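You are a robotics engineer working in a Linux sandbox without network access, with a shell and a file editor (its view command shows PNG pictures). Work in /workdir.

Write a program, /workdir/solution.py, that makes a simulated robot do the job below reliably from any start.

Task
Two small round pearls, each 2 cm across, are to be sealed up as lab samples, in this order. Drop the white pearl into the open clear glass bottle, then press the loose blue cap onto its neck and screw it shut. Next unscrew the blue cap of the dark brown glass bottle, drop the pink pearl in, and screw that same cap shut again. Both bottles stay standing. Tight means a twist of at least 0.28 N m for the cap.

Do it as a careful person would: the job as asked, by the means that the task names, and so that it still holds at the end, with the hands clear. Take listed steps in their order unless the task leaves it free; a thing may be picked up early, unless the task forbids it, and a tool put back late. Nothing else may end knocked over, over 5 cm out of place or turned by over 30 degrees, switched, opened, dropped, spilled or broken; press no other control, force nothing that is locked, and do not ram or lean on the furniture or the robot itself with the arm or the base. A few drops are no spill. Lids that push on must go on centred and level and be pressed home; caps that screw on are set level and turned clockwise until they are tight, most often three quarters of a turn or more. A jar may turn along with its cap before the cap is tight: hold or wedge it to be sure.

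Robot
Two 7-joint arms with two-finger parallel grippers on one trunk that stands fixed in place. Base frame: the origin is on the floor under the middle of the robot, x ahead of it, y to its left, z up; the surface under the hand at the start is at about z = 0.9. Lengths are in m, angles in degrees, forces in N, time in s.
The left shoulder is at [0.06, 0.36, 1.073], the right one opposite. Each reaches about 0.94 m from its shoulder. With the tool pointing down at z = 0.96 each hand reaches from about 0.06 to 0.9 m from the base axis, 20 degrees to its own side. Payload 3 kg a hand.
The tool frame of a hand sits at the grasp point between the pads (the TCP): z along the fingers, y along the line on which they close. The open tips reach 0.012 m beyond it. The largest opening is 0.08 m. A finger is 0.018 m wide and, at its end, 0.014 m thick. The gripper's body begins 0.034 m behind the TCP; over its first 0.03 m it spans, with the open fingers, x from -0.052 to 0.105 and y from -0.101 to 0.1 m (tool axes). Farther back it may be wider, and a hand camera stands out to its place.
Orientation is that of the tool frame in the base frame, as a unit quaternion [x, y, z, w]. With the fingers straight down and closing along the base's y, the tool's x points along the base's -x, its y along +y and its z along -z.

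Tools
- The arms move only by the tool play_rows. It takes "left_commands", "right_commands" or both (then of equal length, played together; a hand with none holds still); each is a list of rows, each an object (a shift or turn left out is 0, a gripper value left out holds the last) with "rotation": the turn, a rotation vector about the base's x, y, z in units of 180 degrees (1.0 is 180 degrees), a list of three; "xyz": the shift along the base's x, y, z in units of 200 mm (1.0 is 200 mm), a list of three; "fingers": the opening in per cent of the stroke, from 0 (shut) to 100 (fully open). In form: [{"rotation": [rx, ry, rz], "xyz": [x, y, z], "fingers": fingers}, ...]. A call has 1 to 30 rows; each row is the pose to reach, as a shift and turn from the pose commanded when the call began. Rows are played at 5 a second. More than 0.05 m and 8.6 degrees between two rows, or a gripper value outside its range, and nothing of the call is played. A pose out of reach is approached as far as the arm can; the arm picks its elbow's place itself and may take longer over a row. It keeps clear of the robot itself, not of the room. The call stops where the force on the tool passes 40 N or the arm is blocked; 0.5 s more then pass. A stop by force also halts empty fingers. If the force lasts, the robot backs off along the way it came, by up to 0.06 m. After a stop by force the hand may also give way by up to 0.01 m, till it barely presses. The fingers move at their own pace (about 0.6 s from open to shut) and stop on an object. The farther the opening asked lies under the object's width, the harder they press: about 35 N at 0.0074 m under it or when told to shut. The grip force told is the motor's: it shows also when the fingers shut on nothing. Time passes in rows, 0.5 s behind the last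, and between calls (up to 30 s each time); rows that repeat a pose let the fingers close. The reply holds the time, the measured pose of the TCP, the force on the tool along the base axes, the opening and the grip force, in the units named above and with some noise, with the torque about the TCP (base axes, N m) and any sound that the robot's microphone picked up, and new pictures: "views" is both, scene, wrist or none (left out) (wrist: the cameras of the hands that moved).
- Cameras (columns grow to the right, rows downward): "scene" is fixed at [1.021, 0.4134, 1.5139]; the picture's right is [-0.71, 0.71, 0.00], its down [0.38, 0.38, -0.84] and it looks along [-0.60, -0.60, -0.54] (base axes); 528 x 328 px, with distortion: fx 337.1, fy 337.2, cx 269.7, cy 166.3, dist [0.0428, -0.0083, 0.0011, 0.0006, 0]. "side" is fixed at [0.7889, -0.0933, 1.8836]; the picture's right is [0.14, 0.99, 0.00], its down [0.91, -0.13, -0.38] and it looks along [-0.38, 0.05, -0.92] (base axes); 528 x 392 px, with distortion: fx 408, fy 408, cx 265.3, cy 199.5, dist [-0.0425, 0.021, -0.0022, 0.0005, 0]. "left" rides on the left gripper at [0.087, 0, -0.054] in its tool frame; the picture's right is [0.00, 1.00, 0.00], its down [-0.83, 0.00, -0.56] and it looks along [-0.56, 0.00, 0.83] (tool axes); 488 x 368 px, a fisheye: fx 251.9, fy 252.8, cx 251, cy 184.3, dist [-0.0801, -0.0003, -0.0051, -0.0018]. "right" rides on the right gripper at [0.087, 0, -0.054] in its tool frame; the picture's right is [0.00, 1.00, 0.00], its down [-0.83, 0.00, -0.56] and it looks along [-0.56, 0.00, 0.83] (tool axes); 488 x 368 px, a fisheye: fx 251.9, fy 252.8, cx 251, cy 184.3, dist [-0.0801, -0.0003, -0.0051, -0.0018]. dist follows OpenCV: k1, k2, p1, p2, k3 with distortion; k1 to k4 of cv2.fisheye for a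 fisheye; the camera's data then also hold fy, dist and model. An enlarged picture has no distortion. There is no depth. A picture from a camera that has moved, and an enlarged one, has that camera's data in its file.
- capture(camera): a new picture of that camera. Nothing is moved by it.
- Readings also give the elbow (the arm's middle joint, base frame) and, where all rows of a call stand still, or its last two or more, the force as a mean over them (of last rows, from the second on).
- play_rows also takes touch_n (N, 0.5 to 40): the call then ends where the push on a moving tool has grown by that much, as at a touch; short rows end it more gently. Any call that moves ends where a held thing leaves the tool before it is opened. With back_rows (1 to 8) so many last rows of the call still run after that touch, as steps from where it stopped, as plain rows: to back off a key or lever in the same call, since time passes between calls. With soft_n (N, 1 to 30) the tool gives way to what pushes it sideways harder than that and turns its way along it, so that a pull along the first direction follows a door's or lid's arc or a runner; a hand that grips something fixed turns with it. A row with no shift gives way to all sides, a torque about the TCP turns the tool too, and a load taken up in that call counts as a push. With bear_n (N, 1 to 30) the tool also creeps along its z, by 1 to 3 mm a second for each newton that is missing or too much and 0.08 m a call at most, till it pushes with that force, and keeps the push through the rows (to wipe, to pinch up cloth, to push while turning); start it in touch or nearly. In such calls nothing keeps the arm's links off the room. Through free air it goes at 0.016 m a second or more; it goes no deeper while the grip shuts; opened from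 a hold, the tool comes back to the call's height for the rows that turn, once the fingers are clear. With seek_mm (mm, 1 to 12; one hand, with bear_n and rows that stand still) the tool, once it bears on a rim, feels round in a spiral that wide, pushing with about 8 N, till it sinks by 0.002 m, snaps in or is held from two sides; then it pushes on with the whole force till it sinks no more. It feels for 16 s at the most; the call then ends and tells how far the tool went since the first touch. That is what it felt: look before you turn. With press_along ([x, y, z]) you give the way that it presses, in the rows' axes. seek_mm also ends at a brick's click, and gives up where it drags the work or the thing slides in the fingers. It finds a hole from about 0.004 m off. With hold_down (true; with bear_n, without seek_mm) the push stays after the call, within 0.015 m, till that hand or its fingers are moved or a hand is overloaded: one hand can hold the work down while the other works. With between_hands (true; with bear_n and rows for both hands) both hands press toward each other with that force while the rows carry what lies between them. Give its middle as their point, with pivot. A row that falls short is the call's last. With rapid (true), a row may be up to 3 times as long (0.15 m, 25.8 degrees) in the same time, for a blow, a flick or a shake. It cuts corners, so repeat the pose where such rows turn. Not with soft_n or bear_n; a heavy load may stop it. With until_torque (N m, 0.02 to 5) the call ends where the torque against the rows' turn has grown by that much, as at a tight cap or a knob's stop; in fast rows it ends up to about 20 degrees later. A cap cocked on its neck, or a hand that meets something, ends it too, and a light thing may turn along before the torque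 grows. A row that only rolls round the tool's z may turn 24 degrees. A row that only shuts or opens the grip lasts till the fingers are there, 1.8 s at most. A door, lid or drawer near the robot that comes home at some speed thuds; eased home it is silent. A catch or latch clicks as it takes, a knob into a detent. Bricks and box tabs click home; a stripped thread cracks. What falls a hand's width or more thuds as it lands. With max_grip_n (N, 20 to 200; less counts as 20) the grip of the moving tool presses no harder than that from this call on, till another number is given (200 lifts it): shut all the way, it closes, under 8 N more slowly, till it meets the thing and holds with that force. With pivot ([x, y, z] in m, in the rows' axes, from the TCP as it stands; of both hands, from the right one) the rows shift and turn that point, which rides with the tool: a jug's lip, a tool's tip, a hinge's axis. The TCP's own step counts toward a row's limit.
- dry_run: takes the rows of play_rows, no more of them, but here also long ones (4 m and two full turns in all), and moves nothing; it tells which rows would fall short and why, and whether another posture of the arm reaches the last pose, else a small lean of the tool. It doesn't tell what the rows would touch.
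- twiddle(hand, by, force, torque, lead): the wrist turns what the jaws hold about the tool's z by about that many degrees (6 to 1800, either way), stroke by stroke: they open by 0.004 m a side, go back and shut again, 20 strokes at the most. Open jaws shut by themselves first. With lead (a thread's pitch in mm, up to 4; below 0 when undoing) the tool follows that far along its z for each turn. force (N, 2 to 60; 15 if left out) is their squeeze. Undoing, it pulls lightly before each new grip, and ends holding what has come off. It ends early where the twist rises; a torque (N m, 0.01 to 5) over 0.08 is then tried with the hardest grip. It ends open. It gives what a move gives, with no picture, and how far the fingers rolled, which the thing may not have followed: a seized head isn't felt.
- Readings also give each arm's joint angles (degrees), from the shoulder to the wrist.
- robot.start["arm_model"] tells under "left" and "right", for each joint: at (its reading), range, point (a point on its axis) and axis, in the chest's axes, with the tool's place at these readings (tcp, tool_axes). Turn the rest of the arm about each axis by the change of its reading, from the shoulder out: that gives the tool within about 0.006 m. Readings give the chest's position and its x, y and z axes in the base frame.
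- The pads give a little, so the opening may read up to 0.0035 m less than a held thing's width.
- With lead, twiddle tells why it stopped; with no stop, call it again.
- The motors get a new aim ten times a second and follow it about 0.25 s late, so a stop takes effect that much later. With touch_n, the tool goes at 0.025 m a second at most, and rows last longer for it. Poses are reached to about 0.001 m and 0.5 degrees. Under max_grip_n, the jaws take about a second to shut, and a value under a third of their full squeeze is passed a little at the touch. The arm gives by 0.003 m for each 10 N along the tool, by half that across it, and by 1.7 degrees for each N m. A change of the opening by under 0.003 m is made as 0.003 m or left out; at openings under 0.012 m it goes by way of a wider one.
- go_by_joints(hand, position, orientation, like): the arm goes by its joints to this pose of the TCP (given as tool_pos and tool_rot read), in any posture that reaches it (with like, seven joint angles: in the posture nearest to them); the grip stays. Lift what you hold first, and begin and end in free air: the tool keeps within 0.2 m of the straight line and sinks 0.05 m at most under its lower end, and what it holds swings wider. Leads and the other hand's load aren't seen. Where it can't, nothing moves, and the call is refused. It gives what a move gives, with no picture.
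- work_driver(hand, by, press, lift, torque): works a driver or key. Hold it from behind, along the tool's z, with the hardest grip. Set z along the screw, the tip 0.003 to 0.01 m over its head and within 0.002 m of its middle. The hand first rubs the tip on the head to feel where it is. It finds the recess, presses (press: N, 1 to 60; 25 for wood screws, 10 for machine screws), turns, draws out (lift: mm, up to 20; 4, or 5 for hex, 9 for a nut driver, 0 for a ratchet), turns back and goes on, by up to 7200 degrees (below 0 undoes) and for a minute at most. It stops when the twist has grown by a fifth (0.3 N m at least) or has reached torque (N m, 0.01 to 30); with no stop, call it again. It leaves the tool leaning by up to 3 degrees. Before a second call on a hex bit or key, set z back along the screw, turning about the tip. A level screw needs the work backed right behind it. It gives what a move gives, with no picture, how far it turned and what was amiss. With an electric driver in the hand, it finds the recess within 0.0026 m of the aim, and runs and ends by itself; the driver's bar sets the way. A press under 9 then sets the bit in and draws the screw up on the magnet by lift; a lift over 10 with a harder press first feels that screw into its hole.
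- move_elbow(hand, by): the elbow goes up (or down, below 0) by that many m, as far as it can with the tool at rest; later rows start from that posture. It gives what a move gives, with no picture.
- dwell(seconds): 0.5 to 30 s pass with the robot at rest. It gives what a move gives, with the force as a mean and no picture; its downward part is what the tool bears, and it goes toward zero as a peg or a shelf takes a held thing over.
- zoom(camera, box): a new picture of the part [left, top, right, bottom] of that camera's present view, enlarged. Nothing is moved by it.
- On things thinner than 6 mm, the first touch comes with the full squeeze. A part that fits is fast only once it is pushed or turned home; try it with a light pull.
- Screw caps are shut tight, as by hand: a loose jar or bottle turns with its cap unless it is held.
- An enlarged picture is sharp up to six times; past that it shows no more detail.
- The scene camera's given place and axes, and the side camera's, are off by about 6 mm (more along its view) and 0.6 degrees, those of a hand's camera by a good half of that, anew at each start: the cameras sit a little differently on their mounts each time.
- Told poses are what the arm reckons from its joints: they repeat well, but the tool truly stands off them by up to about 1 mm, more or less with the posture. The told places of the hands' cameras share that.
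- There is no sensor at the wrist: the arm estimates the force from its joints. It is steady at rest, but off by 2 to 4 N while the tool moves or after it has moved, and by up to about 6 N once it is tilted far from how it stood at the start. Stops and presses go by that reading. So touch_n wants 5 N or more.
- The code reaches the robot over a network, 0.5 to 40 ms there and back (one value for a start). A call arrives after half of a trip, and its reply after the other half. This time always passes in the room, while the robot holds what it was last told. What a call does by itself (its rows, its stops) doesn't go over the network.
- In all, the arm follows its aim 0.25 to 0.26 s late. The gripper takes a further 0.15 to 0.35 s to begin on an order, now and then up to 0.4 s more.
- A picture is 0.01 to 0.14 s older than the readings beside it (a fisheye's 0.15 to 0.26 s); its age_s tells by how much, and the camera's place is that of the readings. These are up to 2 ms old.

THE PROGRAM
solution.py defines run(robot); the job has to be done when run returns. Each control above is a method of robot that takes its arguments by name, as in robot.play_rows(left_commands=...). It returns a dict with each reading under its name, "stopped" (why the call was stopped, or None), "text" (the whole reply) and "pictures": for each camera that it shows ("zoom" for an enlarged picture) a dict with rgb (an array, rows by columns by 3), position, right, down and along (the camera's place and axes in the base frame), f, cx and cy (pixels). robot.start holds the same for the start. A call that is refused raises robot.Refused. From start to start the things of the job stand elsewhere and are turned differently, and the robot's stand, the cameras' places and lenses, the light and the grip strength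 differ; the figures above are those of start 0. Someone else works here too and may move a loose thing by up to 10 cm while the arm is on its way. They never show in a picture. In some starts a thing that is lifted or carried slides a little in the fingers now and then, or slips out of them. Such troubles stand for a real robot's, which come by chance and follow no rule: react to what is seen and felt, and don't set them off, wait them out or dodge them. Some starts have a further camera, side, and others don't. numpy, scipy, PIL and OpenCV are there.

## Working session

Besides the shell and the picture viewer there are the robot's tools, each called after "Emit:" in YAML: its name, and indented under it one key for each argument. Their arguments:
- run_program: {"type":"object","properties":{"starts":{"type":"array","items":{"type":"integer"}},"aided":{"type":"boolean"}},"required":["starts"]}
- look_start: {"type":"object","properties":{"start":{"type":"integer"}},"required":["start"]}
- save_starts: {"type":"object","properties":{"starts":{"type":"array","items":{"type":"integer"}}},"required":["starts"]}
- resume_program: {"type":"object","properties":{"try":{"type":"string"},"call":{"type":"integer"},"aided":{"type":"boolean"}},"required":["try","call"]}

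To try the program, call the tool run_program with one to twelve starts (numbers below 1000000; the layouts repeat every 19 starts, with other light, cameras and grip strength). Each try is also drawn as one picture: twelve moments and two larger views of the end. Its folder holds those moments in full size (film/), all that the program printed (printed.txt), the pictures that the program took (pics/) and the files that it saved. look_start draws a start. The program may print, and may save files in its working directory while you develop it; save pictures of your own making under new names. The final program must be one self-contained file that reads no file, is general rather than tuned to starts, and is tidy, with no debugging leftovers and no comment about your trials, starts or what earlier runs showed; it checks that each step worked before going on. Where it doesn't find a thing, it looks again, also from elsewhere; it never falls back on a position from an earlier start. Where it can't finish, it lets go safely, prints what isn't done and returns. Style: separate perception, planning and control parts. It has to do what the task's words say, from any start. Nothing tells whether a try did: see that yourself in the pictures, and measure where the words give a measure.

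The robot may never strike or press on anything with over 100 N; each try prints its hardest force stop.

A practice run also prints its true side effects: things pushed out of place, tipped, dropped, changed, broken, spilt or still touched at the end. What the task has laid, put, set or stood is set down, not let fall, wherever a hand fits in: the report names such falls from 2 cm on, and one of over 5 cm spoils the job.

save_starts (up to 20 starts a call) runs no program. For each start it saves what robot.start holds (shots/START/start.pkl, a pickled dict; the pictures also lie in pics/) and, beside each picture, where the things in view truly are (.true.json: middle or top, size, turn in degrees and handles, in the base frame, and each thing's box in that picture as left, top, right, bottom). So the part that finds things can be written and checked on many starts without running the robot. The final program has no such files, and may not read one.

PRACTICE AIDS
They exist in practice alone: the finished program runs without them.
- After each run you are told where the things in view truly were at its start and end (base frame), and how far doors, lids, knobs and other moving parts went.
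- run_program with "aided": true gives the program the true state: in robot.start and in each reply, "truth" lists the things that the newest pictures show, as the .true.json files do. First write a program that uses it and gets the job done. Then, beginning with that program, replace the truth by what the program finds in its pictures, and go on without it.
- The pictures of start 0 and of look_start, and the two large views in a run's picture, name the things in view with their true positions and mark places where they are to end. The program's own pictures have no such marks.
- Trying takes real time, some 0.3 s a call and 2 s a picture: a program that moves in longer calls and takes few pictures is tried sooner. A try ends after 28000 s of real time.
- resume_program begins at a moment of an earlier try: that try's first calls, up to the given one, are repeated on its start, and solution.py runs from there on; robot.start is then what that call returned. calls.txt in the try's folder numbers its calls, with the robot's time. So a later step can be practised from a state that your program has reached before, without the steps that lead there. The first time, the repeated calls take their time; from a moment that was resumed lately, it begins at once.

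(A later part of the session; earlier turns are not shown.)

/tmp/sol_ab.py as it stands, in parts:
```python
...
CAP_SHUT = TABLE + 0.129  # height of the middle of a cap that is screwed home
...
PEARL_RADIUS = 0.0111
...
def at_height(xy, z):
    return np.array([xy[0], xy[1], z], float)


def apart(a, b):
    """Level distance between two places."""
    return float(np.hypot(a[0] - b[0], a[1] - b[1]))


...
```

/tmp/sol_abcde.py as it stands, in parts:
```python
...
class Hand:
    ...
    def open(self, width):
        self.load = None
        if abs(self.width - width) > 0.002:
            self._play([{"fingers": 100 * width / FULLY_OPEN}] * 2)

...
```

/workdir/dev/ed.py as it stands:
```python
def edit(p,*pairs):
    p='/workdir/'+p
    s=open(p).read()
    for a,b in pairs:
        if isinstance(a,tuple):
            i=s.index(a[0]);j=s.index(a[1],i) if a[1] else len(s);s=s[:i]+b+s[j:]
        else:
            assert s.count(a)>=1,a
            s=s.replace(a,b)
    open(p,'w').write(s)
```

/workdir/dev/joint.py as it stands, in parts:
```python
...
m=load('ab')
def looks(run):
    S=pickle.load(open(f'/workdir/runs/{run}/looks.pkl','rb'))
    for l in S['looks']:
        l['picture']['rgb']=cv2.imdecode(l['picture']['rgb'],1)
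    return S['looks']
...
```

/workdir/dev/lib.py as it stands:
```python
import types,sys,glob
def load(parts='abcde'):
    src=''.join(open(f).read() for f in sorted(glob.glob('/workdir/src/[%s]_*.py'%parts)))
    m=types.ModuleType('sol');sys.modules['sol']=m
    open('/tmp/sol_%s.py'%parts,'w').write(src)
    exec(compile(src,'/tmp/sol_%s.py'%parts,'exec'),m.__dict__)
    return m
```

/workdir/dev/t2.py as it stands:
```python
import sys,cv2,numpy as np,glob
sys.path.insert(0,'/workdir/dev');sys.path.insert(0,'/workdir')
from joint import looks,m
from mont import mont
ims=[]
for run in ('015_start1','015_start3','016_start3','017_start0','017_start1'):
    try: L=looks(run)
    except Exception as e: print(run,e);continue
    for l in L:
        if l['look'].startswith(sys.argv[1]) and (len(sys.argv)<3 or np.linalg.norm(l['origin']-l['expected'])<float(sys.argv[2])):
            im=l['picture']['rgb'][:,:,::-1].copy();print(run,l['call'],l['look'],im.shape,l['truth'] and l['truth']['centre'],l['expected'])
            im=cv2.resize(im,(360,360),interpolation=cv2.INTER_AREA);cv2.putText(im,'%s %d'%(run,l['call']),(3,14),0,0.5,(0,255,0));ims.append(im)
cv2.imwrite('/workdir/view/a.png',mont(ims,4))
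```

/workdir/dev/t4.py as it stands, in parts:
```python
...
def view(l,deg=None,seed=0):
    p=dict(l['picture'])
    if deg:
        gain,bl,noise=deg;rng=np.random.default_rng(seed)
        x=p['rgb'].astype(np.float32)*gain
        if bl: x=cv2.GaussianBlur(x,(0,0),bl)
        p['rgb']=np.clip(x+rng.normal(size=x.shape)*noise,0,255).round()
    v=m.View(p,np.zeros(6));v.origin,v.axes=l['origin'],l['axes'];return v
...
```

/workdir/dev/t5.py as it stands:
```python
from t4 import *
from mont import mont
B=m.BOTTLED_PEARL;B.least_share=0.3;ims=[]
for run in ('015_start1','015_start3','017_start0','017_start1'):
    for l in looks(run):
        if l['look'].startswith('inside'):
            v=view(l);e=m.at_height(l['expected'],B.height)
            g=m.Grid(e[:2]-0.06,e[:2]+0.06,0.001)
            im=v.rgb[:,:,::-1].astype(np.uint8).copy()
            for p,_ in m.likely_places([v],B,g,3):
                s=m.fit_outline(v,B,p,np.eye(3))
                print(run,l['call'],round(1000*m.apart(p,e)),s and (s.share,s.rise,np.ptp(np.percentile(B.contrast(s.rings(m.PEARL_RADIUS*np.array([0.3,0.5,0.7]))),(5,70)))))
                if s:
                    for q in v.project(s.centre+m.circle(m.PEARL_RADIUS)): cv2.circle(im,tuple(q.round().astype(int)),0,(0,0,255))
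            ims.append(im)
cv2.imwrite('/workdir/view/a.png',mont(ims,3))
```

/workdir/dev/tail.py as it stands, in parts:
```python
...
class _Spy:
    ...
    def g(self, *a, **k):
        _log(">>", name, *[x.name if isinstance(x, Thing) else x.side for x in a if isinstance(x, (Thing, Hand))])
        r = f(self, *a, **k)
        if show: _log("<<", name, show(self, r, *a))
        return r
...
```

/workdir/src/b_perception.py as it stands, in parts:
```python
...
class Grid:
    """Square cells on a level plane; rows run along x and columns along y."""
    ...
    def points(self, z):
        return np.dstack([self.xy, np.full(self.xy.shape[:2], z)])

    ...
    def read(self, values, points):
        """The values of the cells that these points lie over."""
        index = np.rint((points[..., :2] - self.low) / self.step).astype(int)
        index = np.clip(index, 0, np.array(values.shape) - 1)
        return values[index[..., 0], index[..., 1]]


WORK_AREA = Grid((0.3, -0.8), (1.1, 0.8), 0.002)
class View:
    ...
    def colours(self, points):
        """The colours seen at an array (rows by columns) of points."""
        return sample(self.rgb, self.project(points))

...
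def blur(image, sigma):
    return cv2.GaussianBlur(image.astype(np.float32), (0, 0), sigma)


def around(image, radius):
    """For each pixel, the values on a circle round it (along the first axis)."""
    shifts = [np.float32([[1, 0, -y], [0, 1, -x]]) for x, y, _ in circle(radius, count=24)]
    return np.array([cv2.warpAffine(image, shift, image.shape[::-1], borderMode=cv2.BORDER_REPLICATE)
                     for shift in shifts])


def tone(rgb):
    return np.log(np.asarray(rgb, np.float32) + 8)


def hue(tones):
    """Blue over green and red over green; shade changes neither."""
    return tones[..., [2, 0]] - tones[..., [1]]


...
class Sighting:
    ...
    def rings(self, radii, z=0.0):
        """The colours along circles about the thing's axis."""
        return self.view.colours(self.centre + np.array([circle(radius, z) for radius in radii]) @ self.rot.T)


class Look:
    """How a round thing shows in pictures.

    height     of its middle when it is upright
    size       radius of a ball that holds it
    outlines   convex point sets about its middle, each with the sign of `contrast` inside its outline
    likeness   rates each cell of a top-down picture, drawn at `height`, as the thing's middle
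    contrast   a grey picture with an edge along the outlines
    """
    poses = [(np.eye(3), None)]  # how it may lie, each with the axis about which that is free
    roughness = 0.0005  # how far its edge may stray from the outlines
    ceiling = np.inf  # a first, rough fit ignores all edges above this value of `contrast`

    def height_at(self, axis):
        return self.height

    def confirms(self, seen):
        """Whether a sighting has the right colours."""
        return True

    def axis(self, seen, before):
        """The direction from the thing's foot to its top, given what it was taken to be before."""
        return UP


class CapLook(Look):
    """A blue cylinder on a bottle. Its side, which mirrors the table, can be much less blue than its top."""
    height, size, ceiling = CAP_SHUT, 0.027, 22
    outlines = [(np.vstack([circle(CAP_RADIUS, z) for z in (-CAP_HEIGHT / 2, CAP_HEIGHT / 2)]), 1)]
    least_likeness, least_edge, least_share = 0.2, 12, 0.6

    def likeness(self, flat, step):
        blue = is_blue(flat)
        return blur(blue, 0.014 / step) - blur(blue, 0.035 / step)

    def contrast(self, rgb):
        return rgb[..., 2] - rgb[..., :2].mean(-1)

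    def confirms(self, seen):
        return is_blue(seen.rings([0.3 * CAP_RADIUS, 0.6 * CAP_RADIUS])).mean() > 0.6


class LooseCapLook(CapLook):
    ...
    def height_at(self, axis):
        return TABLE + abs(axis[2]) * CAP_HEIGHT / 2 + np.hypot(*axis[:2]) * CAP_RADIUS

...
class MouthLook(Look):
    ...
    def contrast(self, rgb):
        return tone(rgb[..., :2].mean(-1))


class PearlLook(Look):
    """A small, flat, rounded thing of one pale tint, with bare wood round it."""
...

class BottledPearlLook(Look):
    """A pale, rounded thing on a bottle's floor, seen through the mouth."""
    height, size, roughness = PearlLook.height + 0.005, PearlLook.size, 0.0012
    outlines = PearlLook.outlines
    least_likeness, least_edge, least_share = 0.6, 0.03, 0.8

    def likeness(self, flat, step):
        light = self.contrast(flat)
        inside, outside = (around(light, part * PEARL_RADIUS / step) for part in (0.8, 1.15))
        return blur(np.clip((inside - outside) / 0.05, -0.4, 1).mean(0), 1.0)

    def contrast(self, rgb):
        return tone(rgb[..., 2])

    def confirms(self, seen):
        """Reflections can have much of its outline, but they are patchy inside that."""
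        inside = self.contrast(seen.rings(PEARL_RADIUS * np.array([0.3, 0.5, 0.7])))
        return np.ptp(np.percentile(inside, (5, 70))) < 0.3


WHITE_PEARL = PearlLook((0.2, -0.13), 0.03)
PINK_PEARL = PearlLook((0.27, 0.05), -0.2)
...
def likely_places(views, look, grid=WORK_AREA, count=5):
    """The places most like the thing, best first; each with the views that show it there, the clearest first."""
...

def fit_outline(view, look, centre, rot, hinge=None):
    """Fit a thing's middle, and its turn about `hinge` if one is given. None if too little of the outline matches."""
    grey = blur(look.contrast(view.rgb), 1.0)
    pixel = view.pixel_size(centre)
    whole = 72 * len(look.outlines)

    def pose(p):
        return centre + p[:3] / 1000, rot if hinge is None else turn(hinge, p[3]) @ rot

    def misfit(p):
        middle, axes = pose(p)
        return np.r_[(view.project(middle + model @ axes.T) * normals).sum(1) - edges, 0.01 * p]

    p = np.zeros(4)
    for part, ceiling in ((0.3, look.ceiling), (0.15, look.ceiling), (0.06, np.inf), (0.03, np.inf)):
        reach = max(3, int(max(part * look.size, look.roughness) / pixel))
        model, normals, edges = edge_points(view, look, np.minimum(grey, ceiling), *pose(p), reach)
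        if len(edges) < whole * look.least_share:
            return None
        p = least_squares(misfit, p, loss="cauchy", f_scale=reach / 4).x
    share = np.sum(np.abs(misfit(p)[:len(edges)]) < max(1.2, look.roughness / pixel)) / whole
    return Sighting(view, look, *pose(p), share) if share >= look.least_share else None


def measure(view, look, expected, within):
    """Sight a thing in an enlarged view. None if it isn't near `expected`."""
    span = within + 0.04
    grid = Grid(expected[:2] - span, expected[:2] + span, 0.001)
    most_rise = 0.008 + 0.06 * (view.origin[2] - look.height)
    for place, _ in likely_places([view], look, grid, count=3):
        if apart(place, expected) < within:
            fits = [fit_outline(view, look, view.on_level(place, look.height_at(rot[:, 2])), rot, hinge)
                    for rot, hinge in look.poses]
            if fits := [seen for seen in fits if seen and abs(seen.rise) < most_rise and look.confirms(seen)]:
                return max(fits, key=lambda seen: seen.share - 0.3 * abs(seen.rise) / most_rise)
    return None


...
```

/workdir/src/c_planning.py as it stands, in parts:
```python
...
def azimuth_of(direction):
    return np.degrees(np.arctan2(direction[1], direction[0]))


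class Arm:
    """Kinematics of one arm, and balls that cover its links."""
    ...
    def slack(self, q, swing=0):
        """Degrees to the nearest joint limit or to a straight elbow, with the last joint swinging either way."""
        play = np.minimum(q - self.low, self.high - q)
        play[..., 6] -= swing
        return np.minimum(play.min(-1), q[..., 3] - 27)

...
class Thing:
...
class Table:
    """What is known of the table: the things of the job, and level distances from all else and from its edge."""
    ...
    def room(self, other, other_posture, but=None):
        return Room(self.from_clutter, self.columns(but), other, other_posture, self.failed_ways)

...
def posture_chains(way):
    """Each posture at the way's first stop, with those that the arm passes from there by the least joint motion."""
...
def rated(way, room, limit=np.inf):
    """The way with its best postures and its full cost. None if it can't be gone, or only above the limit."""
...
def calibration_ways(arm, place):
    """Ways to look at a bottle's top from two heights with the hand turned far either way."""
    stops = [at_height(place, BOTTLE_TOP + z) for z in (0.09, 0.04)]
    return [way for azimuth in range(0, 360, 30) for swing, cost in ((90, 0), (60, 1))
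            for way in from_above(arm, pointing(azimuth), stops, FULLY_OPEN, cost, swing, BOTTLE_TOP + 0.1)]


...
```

```bash
cd /workdir; cat > dev/e1.py <<'E'
from ed import edit
edit('src/b_perception.py',
('''    height, size, ceiling = CAP_SHUT, 0.027, 22
''','''    height, size, ceilings = CAP_SHUT, 0.027, (np.inf, 22)
'''),
('least_likeness, least_edge, least_share = 0.2, 12, 0.6','least_likeness, least_edge, least_share = 0.2, 7, 0.6'),
('''    ceiling = np.inf  # a first, rough fit ignores all edges above this value of `contrast`
''','''    ceilings = (np.inf,)  # a fit is tried with each; it begins by ignoring the edges above that value of `contrast`
'''),
('''    for part, ceiling in ((0.3, look.ceiling), (0.15, look.ceiling), (0.06, np.inf), (0.03, np.inf)):
''','''    for part, most in ((0.3, ceiling), (0.15, ceiling), (0.06, np.inf), (0.03, np.inf)):
'''),
('np.minimum(grey, ceiling)','np.minimum(grey, most)'),
('def fit_outline(view, look, centre, rot, hinge=None):','def fit_outline(view, look, centre, rot, hinge=None, ceiling=np.inf):'),
('''look.height_at(rot[:, 2])), rot, hinge)
                    for rot, hinge in look.poses]''','''look.height_at(rot[:, 2])), rot, hinge, ceiling)
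                    for (rot, hinge), ceiling in product(look.poses, look.ceilings)]'''),
)
E
cd dev; python3 e1.py; python3 reg.py capped,cap 015_start1 015_start3 017_start0 017_start1 018_start1 019_start23 019_start26 019_start28 019_start37 | grep -v 'new.*True'; cd ..; python3 dev/t2.py inside >/dev/null; sed -i "s/for run in ('015_start1',.*/for run in sys.argv[3:]:/; s/(len(sys.argv)<3 or np.linalg.norm(l\['origin'\]-l\['expected'\])<float(sys.argv\[2\]))/np.linalg.norm(l['origin'][:2]-l['expected'][:2])<float(sys.argv[2])/" dev/t2.py; python3 dev/t2.py inside 1 019_start23 019_start28 019_start37; cd dev;  sed -i "s/for run in ('015_start1'.*/for run in sys.argv[1:]:/" t5.py; python3 t5.py 019_start23 019_start28 019_start37 | sed 's/np.float[0-9]*//g'
```

```text
MISS 019_start23 212 capped r0.55 before False
low 019_start28 441 capped r0.22 sh 0.67
('cap', 'far') 3 share min 1.00 med 1.00 rise 1.7+-0.0 (old 1.7+-0.0) err med 1.9 max 1.9
('cap', 'mid') 19 share min 0.94 med 0.99 rise 1.2+-0.7 (old 1.8+-1.9) err med 0.8 max 1.8
('cap', 'near') 18 share min 0.93 med 0.98 rise 0.3+-0.4 (old 0.8+-2.4) err med 0.9 max 1.8
('capped', 'far') 27 share min 0.94 med 1.00 rise -1.0+-1.9 (old -1.0+-1.9) err med 3.0 max 6.2
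('capped', 'mid') 30 share min 0.67 med 0.85 rise 0.4+-0.2 (old 0.4+-0.2) err med 0.9 max 2.1
('capped', 'near') 89 share min 0.88 med 0.97 rise 0.6+-1.4 (old 0.6+-1.4) err med 1.1 max 6.1
019_start23 85 inside (488, 488, 3) [0.572, 0.088, 0.911] [0.57093584 0.08799401 0.91125   ]
019_start28 84 inside (488, 488, 3) [0.62, -0.087, 0.911] [ 0.61988098 -0.08388766  0.91125   ]
019_start37 85 inside (488, 488, 3) [0.748, -0.049, 0.911] [ 0.7428926  -0.03409141  0.91125   ]
019_start23 85 2 ((1.0), (0.002998092047461931), (0.16694357395172155))
019_start23 85 24 ((0.4722222222222222), (-0.03362423993606667), (0.3395091772079466))
019_start28 84 2 ((0.7777777777777778), (0.00407102495659728), (0.1273208618164059))
019_start28 84 22 ((0.4861111111111111), (0.011216164754842772), (0.20426039695739728))
019_start28 84 36 ((0.5416666666666666), (0.0241882255639001), (1.7812680363655087))
019_start37 85 16 ((0.6666666666666666), (0.022789437005493074), (0.3288915395736698))
019_start37 85 25 ((0.6111111111111112), (-0.04199580897660127), (0.46608200073242134))
019_start37 85 20 ((0.6944444444444444), (0.019925739172784285), (0.12541947364807182))
```

View /workdir/view/a.png

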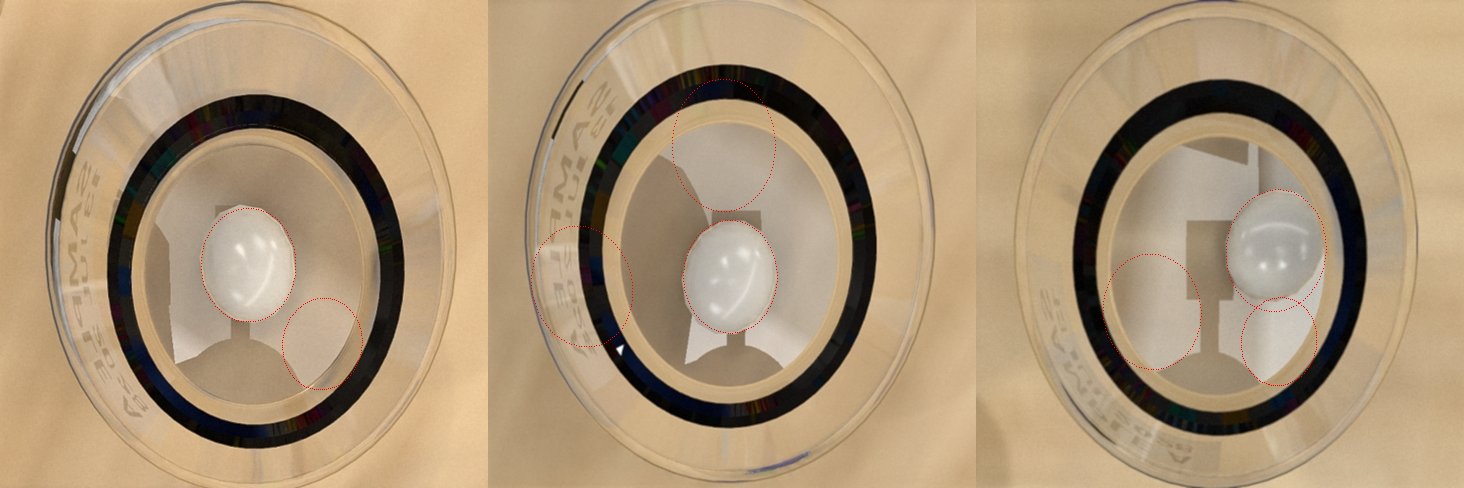

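```bash
cd /workdir/dev; cat > t9.py <<'E'
from t4 import *
B=m.BOTTLED_PEARL;B.least_share=0.3;B.least_likeness=0.3
D=[l for run in sys.argv[1:] for l in looks(run) if l['look'].startswith('inside')]
for w,e0,sc in (((0,0,1),0.03,0.05),((-1,0,1),0.015,0.03),((-1,0.5,0.5),0.01,0.02),((-1,0.5,0.5),0.015,0.03),((-1,0.4,0.8),0.015,0.03)):
    B.contrast=lambda rgb:m.tone(rgb)@np.float32(w);B.least_edge=e0
    def lk(flat,step):
        light=m.blur(B.contrast(flat),0.6);i,o=(m.around(light,p*m.PEARL_RADIUS/step) for p in (0.8,1.15))
        return m.blur(np.clip((i-o)/sc,-0.4,1).mean(0),1.0)
    B.likeness=lk;out=''
    for l in D:
        v=view(l);e=m.at_height(l['expected'],B.height);g=m.Grid(e[:2]-0.06,e[:2]+0.06,0.001);L=lk(v.colours(g.points(B.height)),0.001)
        T,F=(0,0,0),(0,0,0)
        for p,_ in m.likely_places([v],B,g,6):
            if m.apart(p,e)>0.022: continue
            s=m.fit_outline(v,B,p,np.eye(3))
            if s and abs(s.rise)<0.024:
                r=(s.share,float(g.read(L,p)),np.ptp(np.percentile(B.contrast(s.rings(m.PEARL_RADIUS*np.array([0.3,0.5,0.7]))),(5,70))))
                if m.apart(s.place,l['truth']['centre'])<0.005: T=max(T,r)
                else: F=max(F,r)
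        out+=' | %.2f,%.2f,%.2f/%.2f,%.2f'%(*T,*F[:2])
    print(w,e0,out)
E
python3 t9.py 015_start1 015_start3 017_start0 017_start1 019_start23 019_start28 019_start37
```

```text
(0, 0, 1) 0.03  | 1.00,1.00,0.10/0.67,0.93 | 0.93,0.94,0.21/0.43,0.73 | 0.72,0.82,0.06/0.00,0.00 | 0.00,0.00,0.00/0.00,0.00 | 1.00,0.99,0.08/0.46,0.66 | 1.00,0.99,0.12/0.00,0.00 | 1.00,0.99,0.17/0.00,0.00 | 0.78,0.85,0.13/0.00,0.00 | 0.69,0.72,0.13/0.64,0.81
(-1, 0, 1) 0.015  | 1.00,1.00,0.03/0.60,0.78 | 0.85,0.97,0.03/0.00,0.00 | 0.75,0.94,0.03/0.00,0.00 | 0.00,0.00,0.00/0.00,0.00 | 0.96,1.00,0.04/0.00,0.00 | 0.93,0.99,0.10/0.00,0.00 | 1.00,0.99,0.03/0.31,0.63 | 0.78,0.91,0.02/0.00,0.00 | 0.71,0.82,0.06/0.00,0.00
(-1, 0.5, 0.5) 0.01  | 1.00,1.00,0.02/0.69,0.81 | 0.99,0.97,0.02/0.00,0.00 | 0.81,0.97,0.02/0.00,0.00 | 0.00,0.00,0.00/0.00,0.00 | 1.00,1.00,0.02/0.00,0.00 | 0.93,0.97,0.07/0.00,0.00 | 1.00,1.00,0.02/0.00,0.00 | 0.78,0.94,0.01/0.00,0.00 | 0.69,0.83,0.04/0.00,0.00
(-1, 0.5, 0.5) 0.015  | 1.00,1.00,0.02/0.67,0.78 | 0.78,0.95,0.02/0.00,0.00 | 0.72,0.92,0.02/0.00,0.00 | 0.00,0.00,0.00/0.00,0.00 | 0.90,1.00,0.03/0.00,0.00 | 0.93,0.97,0.07/0.00,0.00 | 0.90,0.99,0.02/0.00,0.00 | 0.75,0.91,0.01/0.00,0.00 | 0.62,0.77,0.04/0.00,0.00
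(-1, 0.4, 0.8) 0.015  | 1.00,1.00,0.03/0.61,0.91 | 0.82,0.95,0.08/0.00,0.00 | 0.94,0.93,0.03/0.00,0.00 | 0.00,0.00,0.00/0.00,0.00 | 1.00,1.00,0.03/0.47,0.62 | 0.94,0.98,0.10/0.00,0.00 | 0.83,0.99,0.04/0.60,0.67 | 0.86,0.90,0.03/0.00,0.00 | 0.47,0.78,0.14/0.68,0.65
```

```bash
cd /workdir; cat > dev/e1.py <<'E'
from ed import edit
edit('src/b_perception.py',
(('class BottledPearlLook','WHITE_PEARL = '),'''class BottledPearlLook(Look):
    """A pearl on a bottle's floor, seen through the mouth: reflections there are as light, but of a warmer hue."""
    height, size, roughness = PearlLook.height + 0.005, PearlLook.size, 0.0012
    outlines = PearlLook.outlines
    least_likeness, least_edge, least_share = 0.85, 0.01, 0.7

    def likeness(self, flat, step):
        cool = blur(self.contrast(flat), 0.6)
        inside, outside = (around(cool, part * PEARL_RADIUS / step) for part in (0.8, 1.15))
        return blur(np.clip((inside - outside) / 0.02, -0.4, 1).mean(0), 1.0)

    def contrast(self, rgb):
        return tone(rgb) @ np.float32([-1, 0.5, 0.5])


'''))
E
cd dev; python3 e1.py;  python3 t4.py 015_start1 015_start3 017_start0 017_start1 019_start23 019_start28 019_start37 | sed 's/np.float[0-9]*//g' | grep -v '1.15, 0' | cut -c1-120; cat > t10.py <<'E'
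import sys,pickle,numpy as np
from lib import load
m=load('abc')
st=pickle.load(open('/workdir/shots/26/start.pkl','rb'))
A=[m.Arm(st,s) for s in m.SIDES]
T=[m.Thing('clear',m.OPEN_BOTTLE,0.07,False,place=np.array([0.7534,-0.0414])),m.Thing('brown',m.CAPPED_BOTTLE,0.07,True,place=np.array([0.7252,0.0974]))]
t=m.Table(T,np.zeros(m.WORK_AREA.xy.shape[:2]),0)
for b in T:
  for arm,o in (A,A[::-1]):
    print(b.name,arm.side,'dist %.2f'%m.apart(b.place,arm.shoulder))
    for w in m.calibration_ways(arm,b.place):
        c=m.posture_chains(w)
        r=m.rated(w,t.room(o,o.rest))
        if len(c) and w.cost in (0,1): print('  ',round(m.azimuth_of(w.rot[:,0])),w.swing,len(c),'slack %.0f'%arm.slack(c,w.swing).min(1).max(),r and round(r.cost,1),end=';')
    print()
E
python3 t10.py
```

```text
015_start1 91 None [(15, 1.0)] ((1.0), (4.2), 0.6)
015_start1 91 (0.6, 1.5, 4) [(15, 1.0)] ((1.0), (5.6), 0.6)
015_start3 107 None [(12, 0.97)] ((0.99), (-2.1), 0.4)
015_start3 107 (0.6, 1.5, 4) [(11, 0.94)] ((0.79), (4.4), 1.3)
017_start0 105 None [(1, 0.97)] ((0.81), (-16.3), 1.2)
017_start0 105 (0.6, 1.5, 4) [(1, 0.86)] ((0.97), (-16.8), 0.8)
017_start0 321 None [] None
017_start0 321 (0.6, 1.5, 4) [] None
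017_start1 86 None [(1, 1.0)] ((1.0), (0.1), 1.4)
017_start1 86 (0.6, 1.5, 4) [(1, 1.0)] ((1.0), (-5.0), 0.9)
017_start1 363 None [(2, 0.97), (26, 0.87)] ((0.93), (12.5), 1.7)
017_start1 363 (0.6, 1.5, 4) [(3, 0.98)] ((0.97), (15.2), 1.7)
019_start23 85 None [(2, 1.0)] ((1.0), (-6.8), 2.5)
019_start23 85 (0.6, 1.5, 4) [(2, 0.98)] ((0.96), (-3.4), 1.7)
019_start28 84 None [(3, 0.94)] ((0.78), (-10.4), 1.0)
019_start28 84 (0.6, 1.5, 4) [(3, 0.9)] ((0.82), (8.2), 1.5)
019_start37 85 None [] None
019_start37 85 (0.6, 1.5, 4) [] None
clear left dist 0.80

clear right dist 0.76

brown left dist 0.71
   0 90 58 slack -14 None;   0 60 58 slack 16 4.4;   30 90 58 slack 16 3.4;   30 60 58 slack 35 2.5;   60 90 58 slack 35 1.4;   60 60 58 slack 37 2.4;   90 90 58 slack 37 1.3;   90 60 58 slack 37 2.3;   120 90 58 slack 37 1.2;   120 60 58 slack 37 2.2;   150 90 58 slack 37 1.2;   150 60 58 slack 37 2.2;   180 90 58 slack 32 2.3;   180 60 58 slack 37 2.2;   -150 90 58 slack 2 None;   -150 60 58 slack 32 3.3;   -120 90 58 slack -28 None;   -120 60 58 slack 2 None;   -90 90 39 slack -58 None;   -90 60 39 slack -28 None;   -60 90 21 slack -74 None;   -60 60 21 slack -44 None;   -30 90 40 slack -44 None;   -30 60 40 slack -14 None;
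brown right dist 0.81
```

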